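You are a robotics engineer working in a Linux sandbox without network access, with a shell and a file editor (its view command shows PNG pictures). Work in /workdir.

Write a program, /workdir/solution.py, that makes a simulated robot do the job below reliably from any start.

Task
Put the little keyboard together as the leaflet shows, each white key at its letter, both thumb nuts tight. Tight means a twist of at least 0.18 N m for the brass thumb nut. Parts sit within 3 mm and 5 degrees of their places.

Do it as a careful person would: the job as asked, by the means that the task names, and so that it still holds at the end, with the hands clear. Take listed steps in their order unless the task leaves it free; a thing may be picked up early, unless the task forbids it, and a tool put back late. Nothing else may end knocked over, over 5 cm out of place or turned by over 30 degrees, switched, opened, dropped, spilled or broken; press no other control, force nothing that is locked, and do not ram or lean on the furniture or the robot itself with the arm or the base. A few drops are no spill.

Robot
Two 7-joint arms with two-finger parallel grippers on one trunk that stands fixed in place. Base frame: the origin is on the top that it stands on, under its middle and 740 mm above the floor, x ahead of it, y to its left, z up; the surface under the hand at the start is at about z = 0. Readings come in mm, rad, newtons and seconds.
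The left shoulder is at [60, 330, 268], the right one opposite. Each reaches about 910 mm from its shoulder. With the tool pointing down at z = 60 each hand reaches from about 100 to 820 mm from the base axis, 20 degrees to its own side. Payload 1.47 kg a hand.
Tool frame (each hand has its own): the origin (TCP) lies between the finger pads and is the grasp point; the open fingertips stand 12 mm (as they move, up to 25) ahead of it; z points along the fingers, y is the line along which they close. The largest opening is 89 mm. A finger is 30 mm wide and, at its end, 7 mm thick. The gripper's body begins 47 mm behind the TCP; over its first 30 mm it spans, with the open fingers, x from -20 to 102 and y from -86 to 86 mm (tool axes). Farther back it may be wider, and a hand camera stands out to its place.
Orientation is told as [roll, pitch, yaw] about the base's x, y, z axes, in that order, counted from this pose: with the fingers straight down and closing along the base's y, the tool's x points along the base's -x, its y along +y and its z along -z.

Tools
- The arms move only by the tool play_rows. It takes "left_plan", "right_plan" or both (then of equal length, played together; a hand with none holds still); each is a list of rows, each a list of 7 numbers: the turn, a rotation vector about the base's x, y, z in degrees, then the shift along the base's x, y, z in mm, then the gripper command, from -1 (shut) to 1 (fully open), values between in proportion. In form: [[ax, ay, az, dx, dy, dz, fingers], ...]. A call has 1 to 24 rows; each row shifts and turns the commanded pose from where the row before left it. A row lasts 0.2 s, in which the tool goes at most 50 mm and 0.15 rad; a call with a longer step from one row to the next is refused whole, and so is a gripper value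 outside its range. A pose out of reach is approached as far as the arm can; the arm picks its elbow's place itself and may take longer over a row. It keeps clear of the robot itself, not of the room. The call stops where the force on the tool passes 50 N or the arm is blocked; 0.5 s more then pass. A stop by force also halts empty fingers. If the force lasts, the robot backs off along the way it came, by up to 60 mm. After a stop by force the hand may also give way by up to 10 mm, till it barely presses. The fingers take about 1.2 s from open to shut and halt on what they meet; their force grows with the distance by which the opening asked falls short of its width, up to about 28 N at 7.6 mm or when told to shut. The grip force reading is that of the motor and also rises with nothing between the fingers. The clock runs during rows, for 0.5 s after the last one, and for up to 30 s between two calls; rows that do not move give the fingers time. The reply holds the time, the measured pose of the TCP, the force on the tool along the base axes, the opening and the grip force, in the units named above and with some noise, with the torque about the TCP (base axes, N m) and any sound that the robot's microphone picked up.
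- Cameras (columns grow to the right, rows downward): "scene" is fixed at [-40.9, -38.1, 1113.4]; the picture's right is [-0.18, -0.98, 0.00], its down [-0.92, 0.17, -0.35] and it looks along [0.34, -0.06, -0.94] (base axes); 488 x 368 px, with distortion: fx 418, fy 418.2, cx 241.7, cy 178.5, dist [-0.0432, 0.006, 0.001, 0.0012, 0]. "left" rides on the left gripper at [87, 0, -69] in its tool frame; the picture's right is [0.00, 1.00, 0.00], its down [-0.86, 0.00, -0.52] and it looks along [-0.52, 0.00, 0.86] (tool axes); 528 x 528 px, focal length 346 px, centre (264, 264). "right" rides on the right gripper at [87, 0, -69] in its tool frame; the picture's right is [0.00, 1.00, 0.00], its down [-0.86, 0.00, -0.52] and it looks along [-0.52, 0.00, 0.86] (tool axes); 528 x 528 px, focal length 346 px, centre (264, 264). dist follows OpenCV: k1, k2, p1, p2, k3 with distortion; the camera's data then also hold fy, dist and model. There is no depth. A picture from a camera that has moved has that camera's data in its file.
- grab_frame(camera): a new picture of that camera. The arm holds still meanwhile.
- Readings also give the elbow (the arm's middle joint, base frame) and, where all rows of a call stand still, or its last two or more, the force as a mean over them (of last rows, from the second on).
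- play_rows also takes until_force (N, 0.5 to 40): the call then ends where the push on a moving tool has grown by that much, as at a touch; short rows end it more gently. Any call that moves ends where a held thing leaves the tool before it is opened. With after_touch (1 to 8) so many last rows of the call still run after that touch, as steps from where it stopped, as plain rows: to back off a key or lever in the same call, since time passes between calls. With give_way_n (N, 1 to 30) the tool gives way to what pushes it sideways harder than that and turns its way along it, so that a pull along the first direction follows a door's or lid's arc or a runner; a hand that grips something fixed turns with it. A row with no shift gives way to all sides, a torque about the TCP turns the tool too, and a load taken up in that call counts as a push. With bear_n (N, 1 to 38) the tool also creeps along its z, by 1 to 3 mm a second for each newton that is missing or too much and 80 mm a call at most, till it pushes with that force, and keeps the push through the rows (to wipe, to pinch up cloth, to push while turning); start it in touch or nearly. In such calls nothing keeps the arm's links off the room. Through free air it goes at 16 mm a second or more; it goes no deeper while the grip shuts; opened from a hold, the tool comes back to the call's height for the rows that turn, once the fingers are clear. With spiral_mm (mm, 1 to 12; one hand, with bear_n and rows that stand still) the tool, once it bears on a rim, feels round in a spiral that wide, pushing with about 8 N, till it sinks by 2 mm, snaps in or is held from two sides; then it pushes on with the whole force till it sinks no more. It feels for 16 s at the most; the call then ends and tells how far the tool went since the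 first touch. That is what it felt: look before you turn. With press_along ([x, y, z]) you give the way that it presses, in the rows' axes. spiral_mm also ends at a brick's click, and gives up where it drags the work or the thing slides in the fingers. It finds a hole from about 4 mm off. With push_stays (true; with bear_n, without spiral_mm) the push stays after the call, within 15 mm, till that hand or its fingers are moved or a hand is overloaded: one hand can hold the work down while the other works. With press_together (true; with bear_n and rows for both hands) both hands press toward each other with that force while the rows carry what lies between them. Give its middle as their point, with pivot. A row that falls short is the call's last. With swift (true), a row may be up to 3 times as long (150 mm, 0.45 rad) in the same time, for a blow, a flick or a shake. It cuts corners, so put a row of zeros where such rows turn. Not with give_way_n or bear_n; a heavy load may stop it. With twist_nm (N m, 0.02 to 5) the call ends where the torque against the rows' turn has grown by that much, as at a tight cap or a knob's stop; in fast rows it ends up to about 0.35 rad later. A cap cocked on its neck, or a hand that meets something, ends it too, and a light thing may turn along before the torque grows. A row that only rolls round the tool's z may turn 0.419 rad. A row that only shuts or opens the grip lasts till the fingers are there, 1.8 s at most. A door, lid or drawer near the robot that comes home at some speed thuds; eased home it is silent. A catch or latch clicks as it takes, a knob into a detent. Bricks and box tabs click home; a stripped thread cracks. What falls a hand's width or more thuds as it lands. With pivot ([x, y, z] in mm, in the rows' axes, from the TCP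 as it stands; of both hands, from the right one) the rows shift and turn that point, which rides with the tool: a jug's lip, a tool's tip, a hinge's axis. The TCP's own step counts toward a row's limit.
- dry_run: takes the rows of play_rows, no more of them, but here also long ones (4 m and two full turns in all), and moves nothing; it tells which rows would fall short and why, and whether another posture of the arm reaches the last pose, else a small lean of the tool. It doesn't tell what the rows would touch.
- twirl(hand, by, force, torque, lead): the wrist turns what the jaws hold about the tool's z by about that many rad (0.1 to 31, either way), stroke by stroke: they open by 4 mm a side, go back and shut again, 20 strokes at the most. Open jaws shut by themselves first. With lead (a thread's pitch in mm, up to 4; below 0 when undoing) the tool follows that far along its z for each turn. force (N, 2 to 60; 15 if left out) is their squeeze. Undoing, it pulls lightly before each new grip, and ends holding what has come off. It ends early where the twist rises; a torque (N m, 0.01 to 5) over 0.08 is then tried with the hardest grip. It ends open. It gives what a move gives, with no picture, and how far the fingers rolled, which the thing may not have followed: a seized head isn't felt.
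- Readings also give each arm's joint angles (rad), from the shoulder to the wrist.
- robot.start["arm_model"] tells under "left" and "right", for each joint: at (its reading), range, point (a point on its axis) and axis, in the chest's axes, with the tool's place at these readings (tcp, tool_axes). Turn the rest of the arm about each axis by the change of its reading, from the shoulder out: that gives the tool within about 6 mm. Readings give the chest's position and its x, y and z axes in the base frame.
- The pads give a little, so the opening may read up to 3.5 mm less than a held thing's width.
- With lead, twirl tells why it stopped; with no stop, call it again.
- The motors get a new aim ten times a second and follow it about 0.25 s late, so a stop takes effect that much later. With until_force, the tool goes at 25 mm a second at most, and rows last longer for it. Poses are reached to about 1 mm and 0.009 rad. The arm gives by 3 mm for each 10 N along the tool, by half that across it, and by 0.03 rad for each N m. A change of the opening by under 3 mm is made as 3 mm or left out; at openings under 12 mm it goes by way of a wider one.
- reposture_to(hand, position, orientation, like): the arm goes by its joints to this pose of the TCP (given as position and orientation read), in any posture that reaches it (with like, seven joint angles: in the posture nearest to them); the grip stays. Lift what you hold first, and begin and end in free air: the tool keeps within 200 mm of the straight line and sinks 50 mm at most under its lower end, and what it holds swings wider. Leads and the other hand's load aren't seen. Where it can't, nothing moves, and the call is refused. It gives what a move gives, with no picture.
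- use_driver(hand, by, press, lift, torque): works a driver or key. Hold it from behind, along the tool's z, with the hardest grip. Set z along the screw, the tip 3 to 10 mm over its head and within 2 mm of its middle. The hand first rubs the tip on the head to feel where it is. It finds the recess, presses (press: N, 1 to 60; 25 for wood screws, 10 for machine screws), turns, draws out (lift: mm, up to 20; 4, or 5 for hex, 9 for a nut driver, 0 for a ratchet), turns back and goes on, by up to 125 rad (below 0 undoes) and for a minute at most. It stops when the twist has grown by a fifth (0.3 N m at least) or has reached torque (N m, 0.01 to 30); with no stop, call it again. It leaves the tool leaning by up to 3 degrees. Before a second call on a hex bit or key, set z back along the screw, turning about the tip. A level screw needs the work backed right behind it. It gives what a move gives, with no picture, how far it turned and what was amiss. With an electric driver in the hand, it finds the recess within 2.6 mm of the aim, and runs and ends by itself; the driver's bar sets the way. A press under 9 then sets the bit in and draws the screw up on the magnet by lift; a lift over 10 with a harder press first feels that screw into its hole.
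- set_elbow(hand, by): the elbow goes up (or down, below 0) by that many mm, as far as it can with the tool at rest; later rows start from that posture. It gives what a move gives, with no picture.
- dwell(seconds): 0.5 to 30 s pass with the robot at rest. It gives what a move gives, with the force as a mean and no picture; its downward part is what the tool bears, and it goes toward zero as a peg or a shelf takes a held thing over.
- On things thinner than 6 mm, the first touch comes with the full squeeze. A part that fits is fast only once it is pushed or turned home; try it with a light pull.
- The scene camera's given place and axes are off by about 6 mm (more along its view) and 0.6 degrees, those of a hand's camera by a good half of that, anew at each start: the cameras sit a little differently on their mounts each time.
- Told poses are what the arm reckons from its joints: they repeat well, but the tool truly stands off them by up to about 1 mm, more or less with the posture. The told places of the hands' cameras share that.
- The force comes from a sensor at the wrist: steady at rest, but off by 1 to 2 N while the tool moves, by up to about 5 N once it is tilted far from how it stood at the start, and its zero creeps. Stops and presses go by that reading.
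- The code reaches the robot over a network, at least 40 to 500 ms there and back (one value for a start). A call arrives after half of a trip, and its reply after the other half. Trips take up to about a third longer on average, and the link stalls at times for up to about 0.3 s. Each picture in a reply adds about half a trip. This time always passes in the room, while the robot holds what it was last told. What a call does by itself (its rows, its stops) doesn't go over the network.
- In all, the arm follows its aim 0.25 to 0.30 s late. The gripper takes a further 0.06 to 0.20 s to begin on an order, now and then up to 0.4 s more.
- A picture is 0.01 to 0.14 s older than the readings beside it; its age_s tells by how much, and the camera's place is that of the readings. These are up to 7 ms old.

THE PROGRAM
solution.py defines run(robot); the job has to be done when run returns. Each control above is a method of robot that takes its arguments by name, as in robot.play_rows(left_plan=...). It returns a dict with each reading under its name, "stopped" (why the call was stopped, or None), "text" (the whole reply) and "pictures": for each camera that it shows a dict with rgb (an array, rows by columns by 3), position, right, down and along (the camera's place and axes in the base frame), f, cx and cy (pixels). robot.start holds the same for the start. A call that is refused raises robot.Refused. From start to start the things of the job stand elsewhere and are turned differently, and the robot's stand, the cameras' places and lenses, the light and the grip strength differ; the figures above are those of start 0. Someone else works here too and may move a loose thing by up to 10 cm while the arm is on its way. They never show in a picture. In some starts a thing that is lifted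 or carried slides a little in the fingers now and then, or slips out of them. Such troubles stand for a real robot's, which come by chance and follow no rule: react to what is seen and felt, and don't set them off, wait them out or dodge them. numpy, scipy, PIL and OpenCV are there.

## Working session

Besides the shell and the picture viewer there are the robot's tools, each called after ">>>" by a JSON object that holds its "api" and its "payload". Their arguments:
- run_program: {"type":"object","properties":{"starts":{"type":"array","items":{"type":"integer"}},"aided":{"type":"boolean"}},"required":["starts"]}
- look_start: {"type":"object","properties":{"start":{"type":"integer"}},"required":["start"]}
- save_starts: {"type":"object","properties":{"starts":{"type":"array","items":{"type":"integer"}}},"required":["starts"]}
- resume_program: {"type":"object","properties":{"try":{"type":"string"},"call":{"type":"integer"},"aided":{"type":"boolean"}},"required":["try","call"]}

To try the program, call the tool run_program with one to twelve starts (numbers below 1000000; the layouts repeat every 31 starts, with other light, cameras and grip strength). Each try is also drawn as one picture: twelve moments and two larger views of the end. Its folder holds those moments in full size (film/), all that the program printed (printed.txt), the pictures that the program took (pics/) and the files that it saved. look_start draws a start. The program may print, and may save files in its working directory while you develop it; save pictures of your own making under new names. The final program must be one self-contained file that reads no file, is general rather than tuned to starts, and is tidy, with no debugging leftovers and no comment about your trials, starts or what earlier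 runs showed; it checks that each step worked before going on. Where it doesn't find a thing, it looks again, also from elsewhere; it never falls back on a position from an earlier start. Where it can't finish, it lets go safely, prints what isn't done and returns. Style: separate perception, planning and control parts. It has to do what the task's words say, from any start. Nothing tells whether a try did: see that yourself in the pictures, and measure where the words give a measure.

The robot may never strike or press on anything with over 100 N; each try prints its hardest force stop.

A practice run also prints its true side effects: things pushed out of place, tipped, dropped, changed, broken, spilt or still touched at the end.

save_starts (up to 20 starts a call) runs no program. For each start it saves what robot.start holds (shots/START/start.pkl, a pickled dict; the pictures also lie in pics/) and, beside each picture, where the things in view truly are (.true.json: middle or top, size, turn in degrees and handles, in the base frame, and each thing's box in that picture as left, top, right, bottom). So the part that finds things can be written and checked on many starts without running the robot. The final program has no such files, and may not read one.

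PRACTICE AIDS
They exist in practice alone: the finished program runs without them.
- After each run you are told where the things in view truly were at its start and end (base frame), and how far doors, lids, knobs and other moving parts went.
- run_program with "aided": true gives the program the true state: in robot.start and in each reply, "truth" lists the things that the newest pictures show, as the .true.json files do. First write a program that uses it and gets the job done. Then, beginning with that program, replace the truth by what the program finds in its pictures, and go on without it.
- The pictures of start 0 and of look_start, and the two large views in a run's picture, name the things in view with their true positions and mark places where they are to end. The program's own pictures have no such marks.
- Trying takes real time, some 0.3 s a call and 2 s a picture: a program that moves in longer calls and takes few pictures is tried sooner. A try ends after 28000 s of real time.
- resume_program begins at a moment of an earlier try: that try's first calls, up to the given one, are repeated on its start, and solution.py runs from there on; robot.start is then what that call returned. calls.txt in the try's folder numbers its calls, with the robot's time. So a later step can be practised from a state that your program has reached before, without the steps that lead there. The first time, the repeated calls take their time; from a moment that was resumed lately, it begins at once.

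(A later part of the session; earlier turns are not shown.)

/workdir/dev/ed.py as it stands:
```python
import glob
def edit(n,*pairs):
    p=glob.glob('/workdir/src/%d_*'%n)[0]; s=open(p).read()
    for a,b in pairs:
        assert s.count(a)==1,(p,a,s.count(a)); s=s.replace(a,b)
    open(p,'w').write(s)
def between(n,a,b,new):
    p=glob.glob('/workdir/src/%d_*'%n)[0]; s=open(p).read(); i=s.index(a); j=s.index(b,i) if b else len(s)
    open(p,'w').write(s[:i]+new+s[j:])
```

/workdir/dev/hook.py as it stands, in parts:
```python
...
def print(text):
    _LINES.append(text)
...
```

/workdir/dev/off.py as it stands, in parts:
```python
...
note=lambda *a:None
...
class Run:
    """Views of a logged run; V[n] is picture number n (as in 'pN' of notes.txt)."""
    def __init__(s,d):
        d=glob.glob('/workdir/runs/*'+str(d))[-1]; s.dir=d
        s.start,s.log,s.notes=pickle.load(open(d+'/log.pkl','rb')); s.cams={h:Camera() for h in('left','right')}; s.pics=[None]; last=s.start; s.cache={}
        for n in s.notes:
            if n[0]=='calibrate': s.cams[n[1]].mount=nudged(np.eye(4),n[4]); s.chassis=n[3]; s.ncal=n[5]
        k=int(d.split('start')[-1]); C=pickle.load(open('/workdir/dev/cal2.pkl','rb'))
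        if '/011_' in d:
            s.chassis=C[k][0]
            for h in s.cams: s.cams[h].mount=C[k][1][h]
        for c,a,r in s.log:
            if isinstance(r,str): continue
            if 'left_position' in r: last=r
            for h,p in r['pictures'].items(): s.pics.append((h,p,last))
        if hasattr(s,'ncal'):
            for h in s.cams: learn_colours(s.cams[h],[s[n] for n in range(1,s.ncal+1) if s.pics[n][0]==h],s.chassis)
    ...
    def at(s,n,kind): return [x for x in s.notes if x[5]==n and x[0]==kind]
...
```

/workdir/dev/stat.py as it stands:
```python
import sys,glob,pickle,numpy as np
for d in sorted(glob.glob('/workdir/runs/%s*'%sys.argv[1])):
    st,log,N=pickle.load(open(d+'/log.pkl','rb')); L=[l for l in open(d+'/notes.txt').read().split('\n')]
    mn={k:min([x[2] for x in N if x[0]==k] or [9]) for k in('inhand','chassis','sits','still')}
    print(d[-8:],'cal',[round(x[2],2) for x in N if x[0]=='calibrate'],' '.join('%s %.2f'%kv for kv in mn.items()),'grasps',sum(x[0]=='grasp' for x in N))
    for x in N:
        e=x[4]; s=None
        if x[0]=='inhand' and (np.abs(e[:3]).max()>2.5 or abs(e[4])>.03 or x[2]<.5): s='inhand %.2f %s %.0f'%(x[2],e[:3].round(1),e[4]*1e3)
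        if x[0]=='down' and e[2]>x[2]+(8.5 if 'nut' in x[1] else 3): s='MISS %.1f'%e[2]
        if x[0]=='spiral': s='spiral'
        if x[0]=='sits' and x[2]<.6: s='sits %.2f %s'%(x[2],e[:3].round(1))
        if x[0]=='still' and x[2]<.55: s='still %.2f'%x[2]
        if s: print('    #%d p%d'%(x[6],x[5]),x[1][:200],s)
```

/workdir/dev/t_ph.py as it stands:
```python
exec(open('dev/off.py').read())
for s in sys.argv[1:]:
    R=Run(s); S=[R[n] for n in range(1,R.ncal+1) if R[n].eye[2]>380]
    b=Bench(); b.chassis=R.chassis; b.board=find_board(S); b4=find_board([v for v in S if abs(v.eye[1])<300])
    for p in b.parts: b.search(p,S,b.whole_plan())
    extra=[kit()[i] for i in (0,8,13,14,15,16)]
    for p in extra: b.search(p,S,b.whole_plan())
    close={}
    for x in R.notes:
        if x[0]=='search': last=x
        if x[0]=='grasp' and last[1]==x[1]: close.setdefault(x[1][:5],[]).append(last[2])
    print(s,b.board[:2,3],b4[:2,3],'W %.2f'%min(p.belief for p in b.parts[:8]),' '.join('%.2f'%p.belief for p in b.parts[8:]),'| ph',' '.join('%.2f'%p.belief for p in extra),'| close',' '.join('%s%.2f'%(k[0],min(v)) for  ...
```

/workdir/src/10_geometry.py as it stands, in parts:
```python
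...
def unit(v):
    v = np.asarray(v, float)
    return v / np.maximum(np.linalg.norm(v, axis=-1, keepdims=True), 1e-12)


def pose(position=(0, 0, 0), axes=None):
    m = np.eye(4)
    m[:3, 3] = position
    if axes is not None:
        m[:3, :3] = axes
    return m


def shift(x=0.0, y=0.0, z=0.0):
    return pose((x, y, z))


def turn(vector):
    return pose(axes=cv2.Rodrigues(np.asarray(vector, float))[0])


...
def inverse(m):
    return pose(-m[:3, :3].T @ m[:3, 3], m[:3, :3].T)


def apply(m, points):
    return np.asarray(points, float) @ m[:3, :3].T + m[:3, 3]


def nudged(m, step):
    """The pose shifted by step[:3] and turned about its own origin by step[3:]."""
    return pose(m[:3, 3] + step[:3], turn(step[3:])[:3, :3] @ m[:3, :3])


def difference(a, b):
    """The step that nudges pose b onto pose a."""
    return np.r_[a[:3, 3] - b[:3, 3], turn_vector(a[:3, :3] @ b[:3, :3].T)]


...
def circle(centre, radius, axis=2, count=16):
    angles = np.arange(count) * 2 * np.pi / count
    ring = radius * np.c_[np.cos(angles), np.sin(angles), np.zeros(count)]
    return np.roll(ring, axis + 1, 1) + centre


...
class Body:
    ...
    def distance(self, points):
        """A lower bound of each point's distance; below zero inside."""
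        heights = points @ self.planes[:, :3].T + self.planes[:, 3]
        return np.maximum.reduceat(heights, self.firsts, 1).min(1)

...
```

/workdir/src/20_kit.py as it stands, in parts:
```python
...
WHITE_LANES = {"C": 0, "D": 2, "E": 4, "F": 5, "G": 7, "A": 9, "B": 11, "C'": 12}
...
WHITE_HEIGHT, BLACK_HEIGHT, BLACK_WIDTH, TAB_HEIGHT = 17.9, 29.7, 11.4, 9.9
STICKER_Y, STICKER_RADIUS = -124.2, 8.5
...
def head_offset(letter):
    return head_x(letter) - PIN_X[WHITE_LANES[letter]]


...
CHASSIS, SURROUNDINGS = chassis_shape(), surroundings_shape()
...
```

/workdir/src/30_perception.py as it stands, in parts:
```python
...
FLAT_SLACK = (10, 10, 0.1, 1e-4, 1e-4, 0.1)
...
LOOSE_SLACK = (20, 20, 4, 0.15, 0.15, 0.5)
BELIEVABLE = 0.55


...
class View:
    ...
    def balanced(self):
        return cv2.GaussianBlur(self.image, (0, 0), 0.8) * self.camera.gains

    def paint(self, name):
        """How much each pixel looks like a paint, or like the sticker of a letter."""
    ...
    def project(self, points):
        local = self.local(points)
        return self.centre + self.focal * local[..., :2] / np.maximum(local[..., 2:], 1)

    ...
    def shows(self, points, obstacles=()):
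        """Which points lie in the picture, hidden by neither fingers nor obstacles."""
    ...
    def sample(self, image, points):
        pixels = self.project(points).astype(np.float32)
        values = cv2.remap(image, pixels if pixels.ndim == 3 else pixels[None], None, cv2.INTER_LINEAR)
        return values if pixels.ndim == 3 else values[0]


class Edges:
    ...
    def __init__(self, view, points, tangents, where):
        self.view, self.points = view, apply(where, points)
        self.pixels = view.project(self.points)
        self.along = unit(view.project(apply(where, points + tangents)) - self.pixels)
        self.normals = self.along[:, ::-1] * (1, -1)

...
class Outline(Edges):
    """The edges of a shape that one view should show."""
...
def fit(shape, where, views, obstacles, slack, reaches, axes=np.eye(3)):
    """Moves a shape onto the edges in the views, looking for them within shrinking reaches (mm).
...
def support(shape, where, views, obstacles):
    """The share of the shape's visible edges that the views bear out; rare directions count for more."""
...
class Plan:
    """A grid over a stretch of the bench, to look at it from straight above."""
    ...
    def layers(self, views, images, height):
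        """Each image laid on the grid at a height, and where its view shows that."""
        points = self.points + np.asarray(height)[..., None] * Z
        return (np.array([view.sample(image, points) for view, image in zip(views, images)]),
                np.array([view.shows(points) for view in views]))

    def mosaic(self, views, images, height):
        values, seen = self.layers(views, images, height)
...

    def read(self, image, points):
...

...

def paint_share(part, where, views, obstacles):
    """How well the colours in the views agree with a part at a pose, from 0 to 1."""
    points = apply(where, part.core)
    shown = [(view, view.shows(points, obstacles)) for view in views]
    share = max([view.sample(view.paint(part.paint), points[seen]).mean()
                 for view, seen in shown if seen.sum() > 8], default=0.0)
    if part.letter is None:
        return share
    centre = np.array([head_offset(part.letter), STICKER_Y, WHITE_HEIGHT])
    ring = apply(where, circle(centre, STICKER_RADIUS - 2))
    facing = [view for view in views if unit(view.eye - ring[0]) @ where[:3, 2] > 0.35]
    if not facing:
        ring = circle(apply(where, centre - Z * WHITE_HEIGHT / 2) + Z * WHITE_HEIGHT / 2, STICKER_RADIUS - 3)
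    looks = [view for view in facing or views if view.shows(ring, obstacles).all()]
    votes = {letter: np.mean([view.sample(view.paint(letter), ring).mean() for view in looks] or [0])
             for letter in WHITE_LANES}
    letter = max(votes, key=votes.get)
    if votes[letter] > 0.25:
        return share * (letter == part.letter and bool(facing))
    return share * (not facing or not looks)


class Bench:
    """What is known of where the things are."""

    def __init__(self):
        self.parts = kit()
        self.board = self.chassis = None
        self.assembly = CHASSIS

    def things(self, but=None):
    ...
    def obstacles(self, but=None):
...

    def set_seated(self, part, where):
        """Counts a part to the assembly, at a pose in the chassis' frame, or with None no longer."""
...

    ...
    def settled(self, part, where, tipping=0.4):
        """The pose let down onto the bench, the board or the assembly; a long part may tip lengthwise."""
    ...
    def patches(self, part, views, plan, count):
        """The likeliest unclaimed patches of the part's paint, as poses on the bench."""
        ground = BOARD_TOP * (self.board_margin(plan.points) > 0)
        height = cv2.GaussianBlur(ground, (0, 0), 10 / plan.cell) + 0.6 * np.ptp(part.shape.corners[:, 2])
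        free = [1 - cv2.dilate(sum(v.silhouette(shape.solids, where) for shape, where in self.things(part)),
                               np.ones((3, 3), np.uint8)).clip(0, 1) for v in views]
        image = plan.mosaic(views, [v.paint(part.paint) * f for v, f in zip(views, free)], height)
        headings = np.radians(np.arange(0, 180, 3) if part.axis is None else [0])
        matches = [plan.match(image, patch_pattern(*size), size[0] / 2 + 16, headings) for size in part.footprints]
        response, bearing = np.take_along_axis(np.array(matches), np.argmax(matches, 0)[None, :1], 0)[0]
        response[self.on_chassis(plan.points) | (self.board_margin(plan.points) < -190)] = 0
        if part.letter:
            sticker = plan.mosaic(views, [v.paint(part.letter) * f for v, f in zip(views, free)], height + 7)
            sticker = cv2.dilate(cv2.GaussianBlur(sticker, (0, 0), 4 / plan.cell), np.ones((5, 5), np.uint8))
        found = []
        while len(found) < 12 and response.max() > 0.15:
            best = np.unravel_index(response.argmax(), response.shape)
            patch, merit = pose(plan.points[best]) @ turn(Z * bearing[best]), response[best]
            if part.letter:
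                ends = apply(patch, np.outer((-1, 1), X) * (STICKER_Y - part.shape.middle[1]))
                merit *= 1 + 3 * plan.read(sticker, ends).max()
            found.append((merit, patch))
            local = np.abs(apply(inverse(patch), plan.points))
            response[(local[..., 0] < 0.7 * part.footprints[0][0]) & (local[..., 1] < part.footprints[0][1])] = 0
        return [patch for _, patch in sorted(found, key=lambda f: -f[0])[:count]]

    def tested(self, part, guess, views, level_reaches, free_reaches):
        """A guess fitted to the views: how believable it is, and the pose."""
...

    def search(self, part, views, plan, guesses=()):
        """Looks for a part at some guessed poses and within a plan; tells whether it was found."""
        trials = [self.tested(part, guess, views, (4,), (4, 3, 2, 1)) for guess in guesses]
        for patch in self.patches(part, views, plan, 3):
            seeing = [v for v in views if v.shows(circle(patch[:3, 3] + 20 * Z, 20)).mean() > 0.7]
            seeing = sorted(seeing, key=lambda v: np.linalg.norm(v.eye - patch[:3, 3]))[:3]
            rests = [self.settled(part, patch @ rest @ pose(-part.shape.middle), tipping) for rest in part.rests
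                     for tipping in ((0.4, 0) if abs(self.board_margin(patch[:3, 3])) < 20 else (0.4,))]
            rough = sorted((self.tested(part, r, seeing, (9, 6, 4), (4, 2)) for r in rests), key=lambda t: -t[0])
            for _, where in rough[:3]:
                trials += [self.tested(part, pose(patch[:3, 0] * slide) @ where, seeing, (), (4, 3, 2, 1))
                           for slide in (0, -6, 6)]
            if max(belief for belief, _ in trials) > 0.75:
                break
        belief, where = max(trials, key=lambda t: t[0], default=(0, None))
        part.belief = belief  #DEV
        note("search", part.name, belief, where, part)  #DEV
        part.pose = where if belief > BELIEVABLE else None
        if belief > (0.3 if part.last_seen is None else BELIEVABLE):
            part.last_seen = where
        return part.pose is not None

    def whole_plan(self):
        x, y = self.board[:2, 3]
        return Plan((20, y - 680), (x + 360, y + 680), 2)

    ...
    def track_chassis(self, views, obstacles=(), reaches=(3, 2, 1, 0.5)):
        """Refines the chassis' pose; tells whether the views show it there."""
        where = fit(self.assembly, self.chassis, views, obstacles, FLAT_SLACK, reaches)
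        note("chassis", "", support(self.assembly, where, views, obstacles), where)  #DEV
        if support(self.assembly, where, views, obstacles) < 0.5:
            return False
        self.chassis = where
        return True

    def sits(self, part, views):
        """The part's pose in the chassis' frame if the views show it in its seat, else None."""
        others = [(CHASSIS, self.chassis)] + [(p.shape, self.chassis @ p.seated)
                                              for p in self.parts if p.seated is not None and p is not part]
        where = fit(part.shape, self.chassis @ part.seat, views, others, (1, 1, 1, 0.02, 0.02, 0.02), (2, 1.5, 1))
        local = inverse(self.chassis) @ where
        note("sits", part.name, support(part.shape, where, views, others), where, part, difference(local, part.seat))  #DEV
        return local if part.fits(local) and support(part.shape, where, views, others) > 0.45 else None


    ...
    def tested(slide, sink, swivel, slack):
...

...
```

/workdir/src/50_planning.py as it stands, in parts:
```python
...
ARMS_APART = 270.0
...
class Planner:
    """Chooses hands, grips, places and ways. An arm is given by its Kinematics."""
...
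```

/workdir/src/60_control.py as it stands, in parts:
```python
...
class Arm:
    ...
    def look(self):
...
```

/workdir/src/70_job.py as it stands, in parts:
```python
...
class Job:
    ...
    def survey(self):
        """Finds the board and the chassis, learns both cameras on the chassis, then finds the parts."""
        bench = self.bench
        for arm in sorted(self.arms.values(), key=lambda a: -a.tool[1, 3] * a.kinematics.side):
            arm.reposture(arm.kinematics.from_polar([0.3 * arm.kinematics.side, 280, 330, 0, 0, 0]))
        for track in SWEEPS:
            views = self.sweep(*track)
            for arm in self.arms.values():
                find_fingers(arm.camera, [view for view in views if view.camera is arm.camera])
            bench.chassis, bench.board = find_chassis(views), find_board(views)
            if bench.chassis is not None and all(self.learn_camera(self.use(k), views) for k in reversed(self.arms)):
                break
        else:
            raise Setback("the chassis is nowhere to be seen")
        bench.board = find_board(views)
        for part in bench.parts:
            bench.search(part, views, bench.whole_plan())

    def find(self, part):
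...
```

View /workdir/v/a.png

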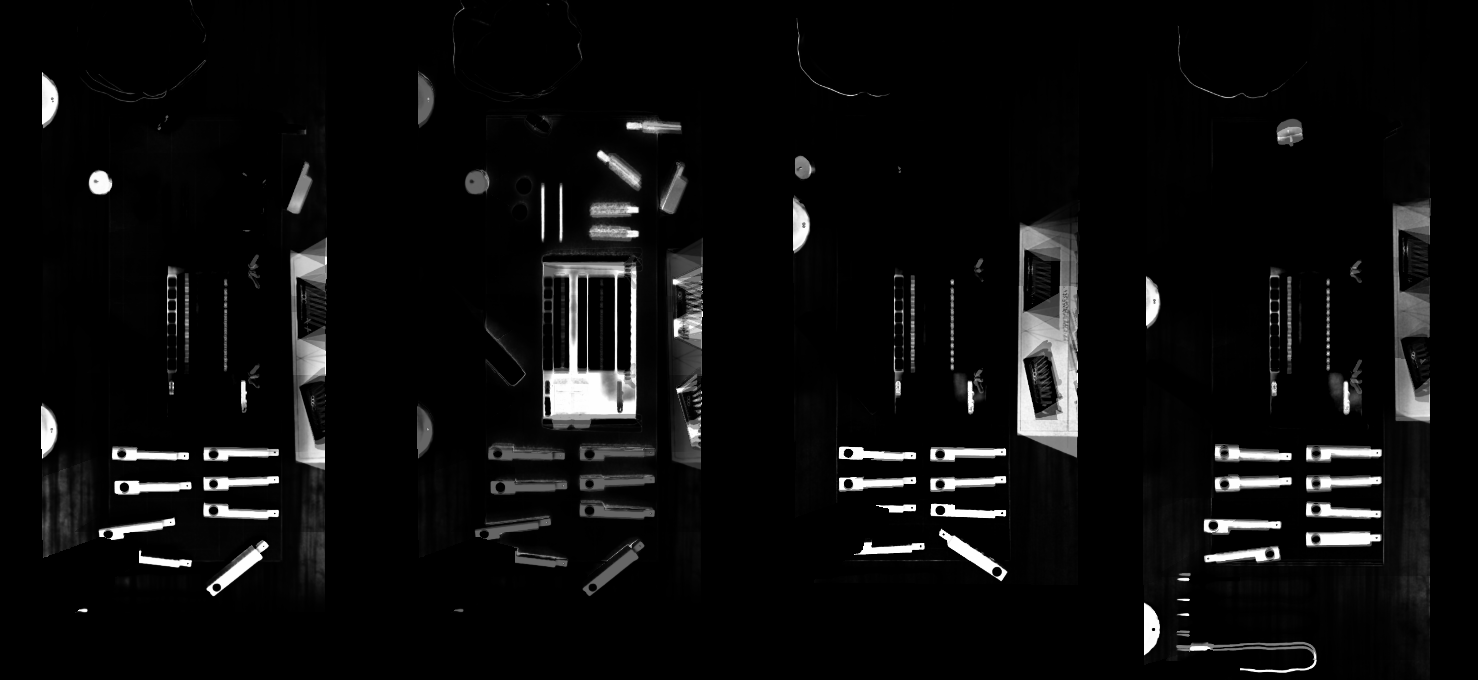

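```bash
cd /workdir
cat > /tmp/e.py <<'E'
import sys; sys.path.insert(0,'/workdir/dev')
from ed import *
between(30,'def paint_share(','class Bench:','''def letter_at(ring, views, obstacles, least):
    """The letter whose sticker colour covers a least share of a ring; "" if none does, None if it is hidden."""
    views = [view for view in views if view.shows(ring, obstacles).all()]
    if not views:
        return None
    share, letter = max((np.mean([view.sample(view.paint(letter), ring).mean() for view in views]), letter)
                        for letter in WHITE_LANES)
    return letter if share > least else ""


def paint_share(part, where, views, obstacles):
    """How well the colours in the views agree with a part at a pose, from 0 to 1."""
    points = apply(where, part.core)
    shown = [(view, view.shows(points, obstacles)) for view in views]
    share = max([view.sample(view.paint(part.paint), points[seen]).mean()
                 for view, seen in shown if seen.sum() > 8], default=0.0)
    if part.letter is None:
        return share
    centre = np.array([head_offset(part.letter), STICKER_Y, WHITE_HEIGHT])
    facing = [view for view in views if unit(view.eye - apply(where, centre)) @ where[:3, 2] > 0.35]
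    if facing:
        letter = letter_at(apply(where, circle(centre, STICKER_RADIUS - 2)), facing, obstacles, 0.25)
        return share * (letter in (part.letter, None))
    ends = apply(where, [centre - Z * WHITE_HEIGHT / 2, (0, -11, WHITE_HEIGHT / 2)]) + Z * WHITE_HEIGHT / 2
    return share * (not any(letter_at(circle(end, STICKER_RADIUS - 3), views, obstacles, least)
                            for end, least in zip(ends, (0.25, 0.55))))


def lay_outline(shape, where, view, plan, headings, count, known=()):
    """Level shifts and turns of a pose that lay the shape's outline on a view's edges, the best first.

    Edges that belong to known (shape, pose) pairs do not count.
    """
    middle = apply(where, shape.middle)
    height = Outline(view, shape, where).points[:, 2].mean()
    angles = np.arange(12) * np.pi / 12

    def on_plan(points):
        return (view.eye + (points - view.eye) * (height - view.eye[2]) / (points[:, 2:] - view.eye[2]))[:, :2]

    def traced(outline):
        """Each point's place on the plan, and the index of the angle at which its edge runs."""
        along = on_plan(outline.points + outline.tangents) - on_plan(outline.points)
        return on_plan(outline.points), np.round(np.arctan2(along[:, 1], along[:, 0]) / angles[1]).astype(int) % 12

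    (picture,), (seen,) = plan.layers([view], [np.log(view.balanced() + 25)], height)
    down, right = np.gradient(picture, axis=(0, 1))
    across = np.array([np.linalg.norm(down * np.cos(a) - right * np.sin(a), axis=2) for a in angles])
    edges = seen * np.clip((across - 3 * np.roll(across, 6, 0)) / 0.08, 0, 1)
    for thing in known:
        for place, index in zip(*traced(Outline(view, *thing))):
            x, y = np.round((place - plan.low) / plan.cell).astype(int).clip(1)
            edges[np.arange(index - 1, index + 2) % 12, y - 1:y + 2, x - 1:x + 2] = 0
    rim = int(np.linalg.norm(shape.high - shape.low) / plan.cell)
    edges = [np.pad(cv2.GaussianBlur(e.astype(np.float32), (0, 0), 0.8), rim) for e in edges]
    found = []
    for angle in headings:
        turned = pose(middle) @ turn(Z * angle) @ pose(-middle) @ where
        places, indices = traced(Outline(view, shape, turned))
        cells = np.round((places - middle[:2]) / plan.cell).astype(int) + rim
        chosen = list(zip(cells, indices))[::1 + len(cells) // 300]
        response = sum(edges[i][y:y + len(seen), x:x + seen.shape[1]] for (x, y), i in chosen) / len(chosen)
        best = np.unravel_index(response.argmax(), response.shape)
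        found.append((response[best], shift(*(plan.points[best] - middle)[:2]) @ turned))
    return [turned for _, turned in sorted(found, key=lambda f: -f[0])[:count]]


''')
edit(30,('''        self.view, self.points = view, apply(where, points)
''','''        self.view, self.points, self.tangents = view, apply(where, points), tangents @ where[:3, :3].T
'''),('view.project(apply(where, points + tangents))','view.project(self.points + self.tangents)'),
('''        headings = np.radians(np.arange(0, 180, 3) if part.axis is None else [0])
''','''        if part.letter:
            sticker = plan.mosaic(views, [v.paint(part.letter) * f for v, f in zip(views, free)], height + 7)
            image = np.maximum(image, sticker)
            sticker = cv2.dilate(cv2.GaussianBlur(sticker, (0, 0), 4 / plan.cell), np.ones((5, 5), np.uint8))
        headings = np.radians(np.arange(0, 180, 3) if part.axis is None else [0])
'''),
('''        if part.letter:
            sticker = plan.mosaic(views, [v.paint(part.letter) * f for v, f in zip(views, free)], height + 7)
            sticker = cv2.dilate(cv2.GaussianBlur(sticker, (0, 0), 4 / plan.cell), np.ones((5, 5), np.uint8))
        found = []
''','''        for shape, where in self.obstacles()[-2:]:
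            likely = response > 0.15
            response[likely] *= shape.distance(apply(inverse(where), plan.points[likely] + 20 * Z)) > 0
        found = []
'''),
('''    def search(self, part, views, plan, guesses=()):''','''    def search(self, part, views, plan, guesses=(), least=BELIEVABLE):'''),
('self.patches(part, views, plan, 3)','self.patches(part, views, plan, 4)'),
('for slide in (0, -6, 6)]','for slide in (0, -6, 6, -13, 13)]'),
('''        belief, where = max(trials, key=lambda t: t[0], default=(0, None))
''','''        return self.believe(part, trials, least)

    @staticmethod
    def believe(part, trials, least):
        """Takes the best trial as the part's pose if it is good enough, else at most as a place to look."""
        belief, where = max(trials, key=lambda t: t[0], default=(0, None))
'''),
('''        part.pose = where if belief > BELIEVABLE else None
''','''        part.pose = where if belief > least else None
'''),
('''    def whole_plan(self):''','''    def search_all(self, views):
        """Looks for all parts; those that are seen most clearly claim their patches first."""
        for least, part in itertools.product((0.78, BELIEVABLE), self.parts):
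            if part.pose is None:
                part.last_seen = None
                self.search(part, views, self.whole_plan(), least=least)

    def search_assembly(self, part, views):
        """Looks for a part that has fallen onto the assembly."""
        guesses = []
        rests = {tuple(rest[2, :3].round(1)): rest for rest in part.rests if np.abs(rest[2, :3]).max() > 0.9}
        for view, rest in itertools.product(views, rests.values()):
            x, y, _ = view.eye
            guesses += lay_outline(part.shape, shift(x + 20, y, 55) @ rest @ pose(-part.shape.middle), view,
                                   Plan((x - 130, y - 130), (x + 130, y + 130), 1.5),
                                   np.radians(np.arange(0, 360, 3 if part.axis is None else 15)), 3,
                                   [(self.assembly, self.chassis)])
        rough = [self.tested(part, self.settled(part, guess, tipping), views, (4,), (5, 3))
                 for guess in guesses for tipping in (0.4, 0)]
        trials = [self.tested(part, shift(z=rise) @ where, views, (), (5, 4, 3, 2, 1))
                  for _, where in sorted(rough, key=lambda t: -t[0])[:5] for rise in (0, -8)]
        return self.believe(part, trials, BELIEVABLE)

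    def whole_plan(self):'''),
('''    def sits(self''','''    def relocate_chassis(self, view, obstacles):
        """Looks for the chassis around its last place, in a view from high up; tells whether it was found."""
        x, y = self.chassis[:2, 3]
        guesses = lay_outline(self.assembly, self.chassis, view, Plan((x - 340, y - 340), (x + 340, y + 340), 3),
                              np.radians(np.arange(-60, 61, 1.5)), 4)
        fits = [fit(self.assembly, guess, [view], obstacles, FLAT_SLACK, (8, 5, 3, 2)) for guess in guesses]
        belief, where = max(((support(self.assembly, w, [view], obstacles), w) for w in fits), key=lambda t: t[0])
        note("relocate", "", belief, where)  #DEV
        if belief > CHASSIS_SEEN:
            self.chassis = where
        return belief > CHASSIS_SEEN

    def sits(self'''),
('where, views, obstacles) < 0.5:','where, views, obstacles) < CHASSIS_SEEN:'),
('BELIEVABLE = 0.55\n','BELIEVABLE, CHASSIS_SEEN = 0.55, 0.55\n'))
edit(70,('''        for part in bench.parts:
            bench.search(part, views, bench.whole_plan())
''','''        bench.search_all(views)
'''))
E
python3 /tmp/e.py; sed -i 's/    for p in b.parts: b.search(p,S,b.whole_plan())/    t=time.time(); b.search_all(S); print(round(time.time()-t),end="s ")/; s/b.board\[:2,3\],b4\[:2,3\],//; s/,.| close.*,flush/,flush/' dev/t_ph.py
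cat > dev/t_rel.py <<'E'
exec(open('dev/off.py').read())
rng=np.random.default_rng(0)
for s in (155,169,185,160,164):
    R=Run(s); b=Bench(); 
    V=[(min((R[n] for n in range(1,R.ncal+1) if R[n].eye[2]>380),key=lambda v:abs(v.eye[1]-R.chassis[1,3])),0)]
    for n in sorted({x[5] for x in R.notes if x[0]=='sits'}):
        if len(R.at(n,'sits'))>5: V.append((R[n],len(R.at(n,'sits'))))
    for v,k in V:
        for p in b.parts[:k]: p.seated=p.seat
        if k: b.set_seated(p,p.seat)
        o=[];t=time.time()
        for i in range(3):
            b.chassis=w=nudged(R.chassis,np.r_[rng.uniform(-70,70,2),0,0,0,rng.uniform(-.4,.4)]); ok=b.relocate_chassis(v,())
            o.append((int(ok),round(float(np.abs(difference(b.chassis,R.chassis)).max()),1),round(float(support(b.assembly,b.chassis,[v],())),2),round(float(support(b.assembly,fit(b.assembly,w,[v],(),FLAT_SLACK,(3,2,1)),[v],())),2)))
        print(s,k,o,'one key off %.2f'%support(b.assembly,fit(b.assembly,R.chassis@shift(23.5 if k else 13.7),[v],(),FLAT_SLACK,(3,2,1)),[v],()),round(time.time()-t))
E
(python3 dev/t_ph.py 159 167 185 178 176 > /tmp/a & python3 dev/t_rel.py > /tmp/b; wait; cat /tmp/a /tmp/b)
```

```text
39s 159 W 0.78 0.89 0.82 0.82 0.85 0.68 0.88 0.84 0.91 0.78 0.78 | ph 0.01 0.52 0.00 0.33 0.29 0.46
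46s 167 W 0.43 0.80 0.78 0.81 0.79 0.77 0.87 0.72 0.91 0.69 0.65 | ph 0.36 0.61 0.00 0.35 0.00 0.38
63s 185 W 0.77 0.75 0.77 0.72 0.72 0.66 0.85 0.85 0.72 0.70 0.65 | ph 0.09 0.47 0.49 0.14 0.29 0.36
52s 178 W 0.87 0.77 0.79 0.75 0.78 0.66 0.78 0.73 0.84 0.72 0.71 | ph 0.02 0.49 0.49 0.32 0.30 0.37
27s 176 W 0.92 0.86 0.92 0.92 0.89 0.89 0.89 0.89 0.94 0.89 0.89 | ph 0.41 0.59 0.00 0.26 0.25 0.28
155 0 [(1, 1.2, 0.89, 0.24), (1, 1.2, 0.89, 0.17), (1, 1.2, 0.89, 0.24)] one key off 0.66 5
155 15 [(1, 0.8, 0.8, 0.22), (1, 0.8, 0.8, 0.18), (1, 0.8, 0.8, 0.17)] one key off 0.52 13
155 18 [(1, 1.1, 0.83, 0.19), (1, 1.1, 0.83, 0.19), (1, 1.1, 0.83, 0.23)] one key off 0.56 15
169 0 [(1, 0.5, 0.92, 0.35), (1, 0.5, 0.92, 0.36), (1, 0.5, 0.92, 0.34)] one key off 0.73 4
169 15 [(1, 0.2, 0.86, 0.41), (1, 0.1, 0.87, 0.34), (1, 0.1, 0.87, 0.42)] one key off 0.63 15
169 18 [(1, 0.3, 0.81, 0.31), (1, 0.3, 0.81, 0.28), (1, 0.3, 0.81, 0.26)] one key off 0.57 17
185 0 [(1, 1.1, 0.86, 0.24), (1, 1.1, 0.86, 0.2), (1, 1.1, 0.86, 0.23)] one key off 0.64 5
185 15 [(1, 0.9, 0.8, 0.27), (1, 0.9, 0.8, 0.12), (1, 0.9, 0.8, 0.19)] one key off 0.51 12
185 18 [(1, 1.3, 0.81, 0.2), (1, 1.3, 0.81, 0.21), (1, 1.3, 0.81, 0.17)] one key off 0.55 14
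160 0 [(1, 1.1, 0.9, 0.28), (1, 1.1, 0.9, 0.3), (1, 1.1, 0.9, 0.19)] one key off 0.69 4
160 15 [(1, 0.5, 0.83, 0.24), (1, 26.4, 0.56, 0.23), (1, 0.5, 0.83, 0.27)] one key off 0.53 13
160 18 [(1, 0.9, 0.81, 0.23), (1, 0.9, 0.81, 0.23), (1, 0.9, 0.81, 0.26)] one key off 0.49 15
164 0 [(1, 0.5, 0.87, 0.15), (1, 0.5, 0.87, 0.17), (1, 0.5, 0.87, 0.27)] one key off 0.67 4
164 15 [(1, 0.7, 0.77, 0.16), (1, 0.7, 0.77, 0.2), (1, 0.7, 0.77, 0.29)] one key off 0.51 11
```

```bash
cd /workdir; wc -l src/*.py; cat dev/build.sh
```

```text
  215 src/10_geometry.py
  295 src/20_kit.py
  665 src/30_perception.py
   75 src/40_kinematics.py
  211 src/50_planning.py
  161 src/60_control.py
  324 src/70_job.py
 1946 total
#!/bin/bash
# build.sh final | build.sh dev 'skip-expression'
cd /workdir
if [ "$1" = final ]; then cat src/*.py | grep -v '#DEV$' > solution.py
else (cat src/*.py dev/hook.py; echo "SKIP = lambda part: ${2:-False}") > solution.py; fi
python3 -c "import ast;ast.parse(open('solution.py').read())" && wc -l solution.py
```

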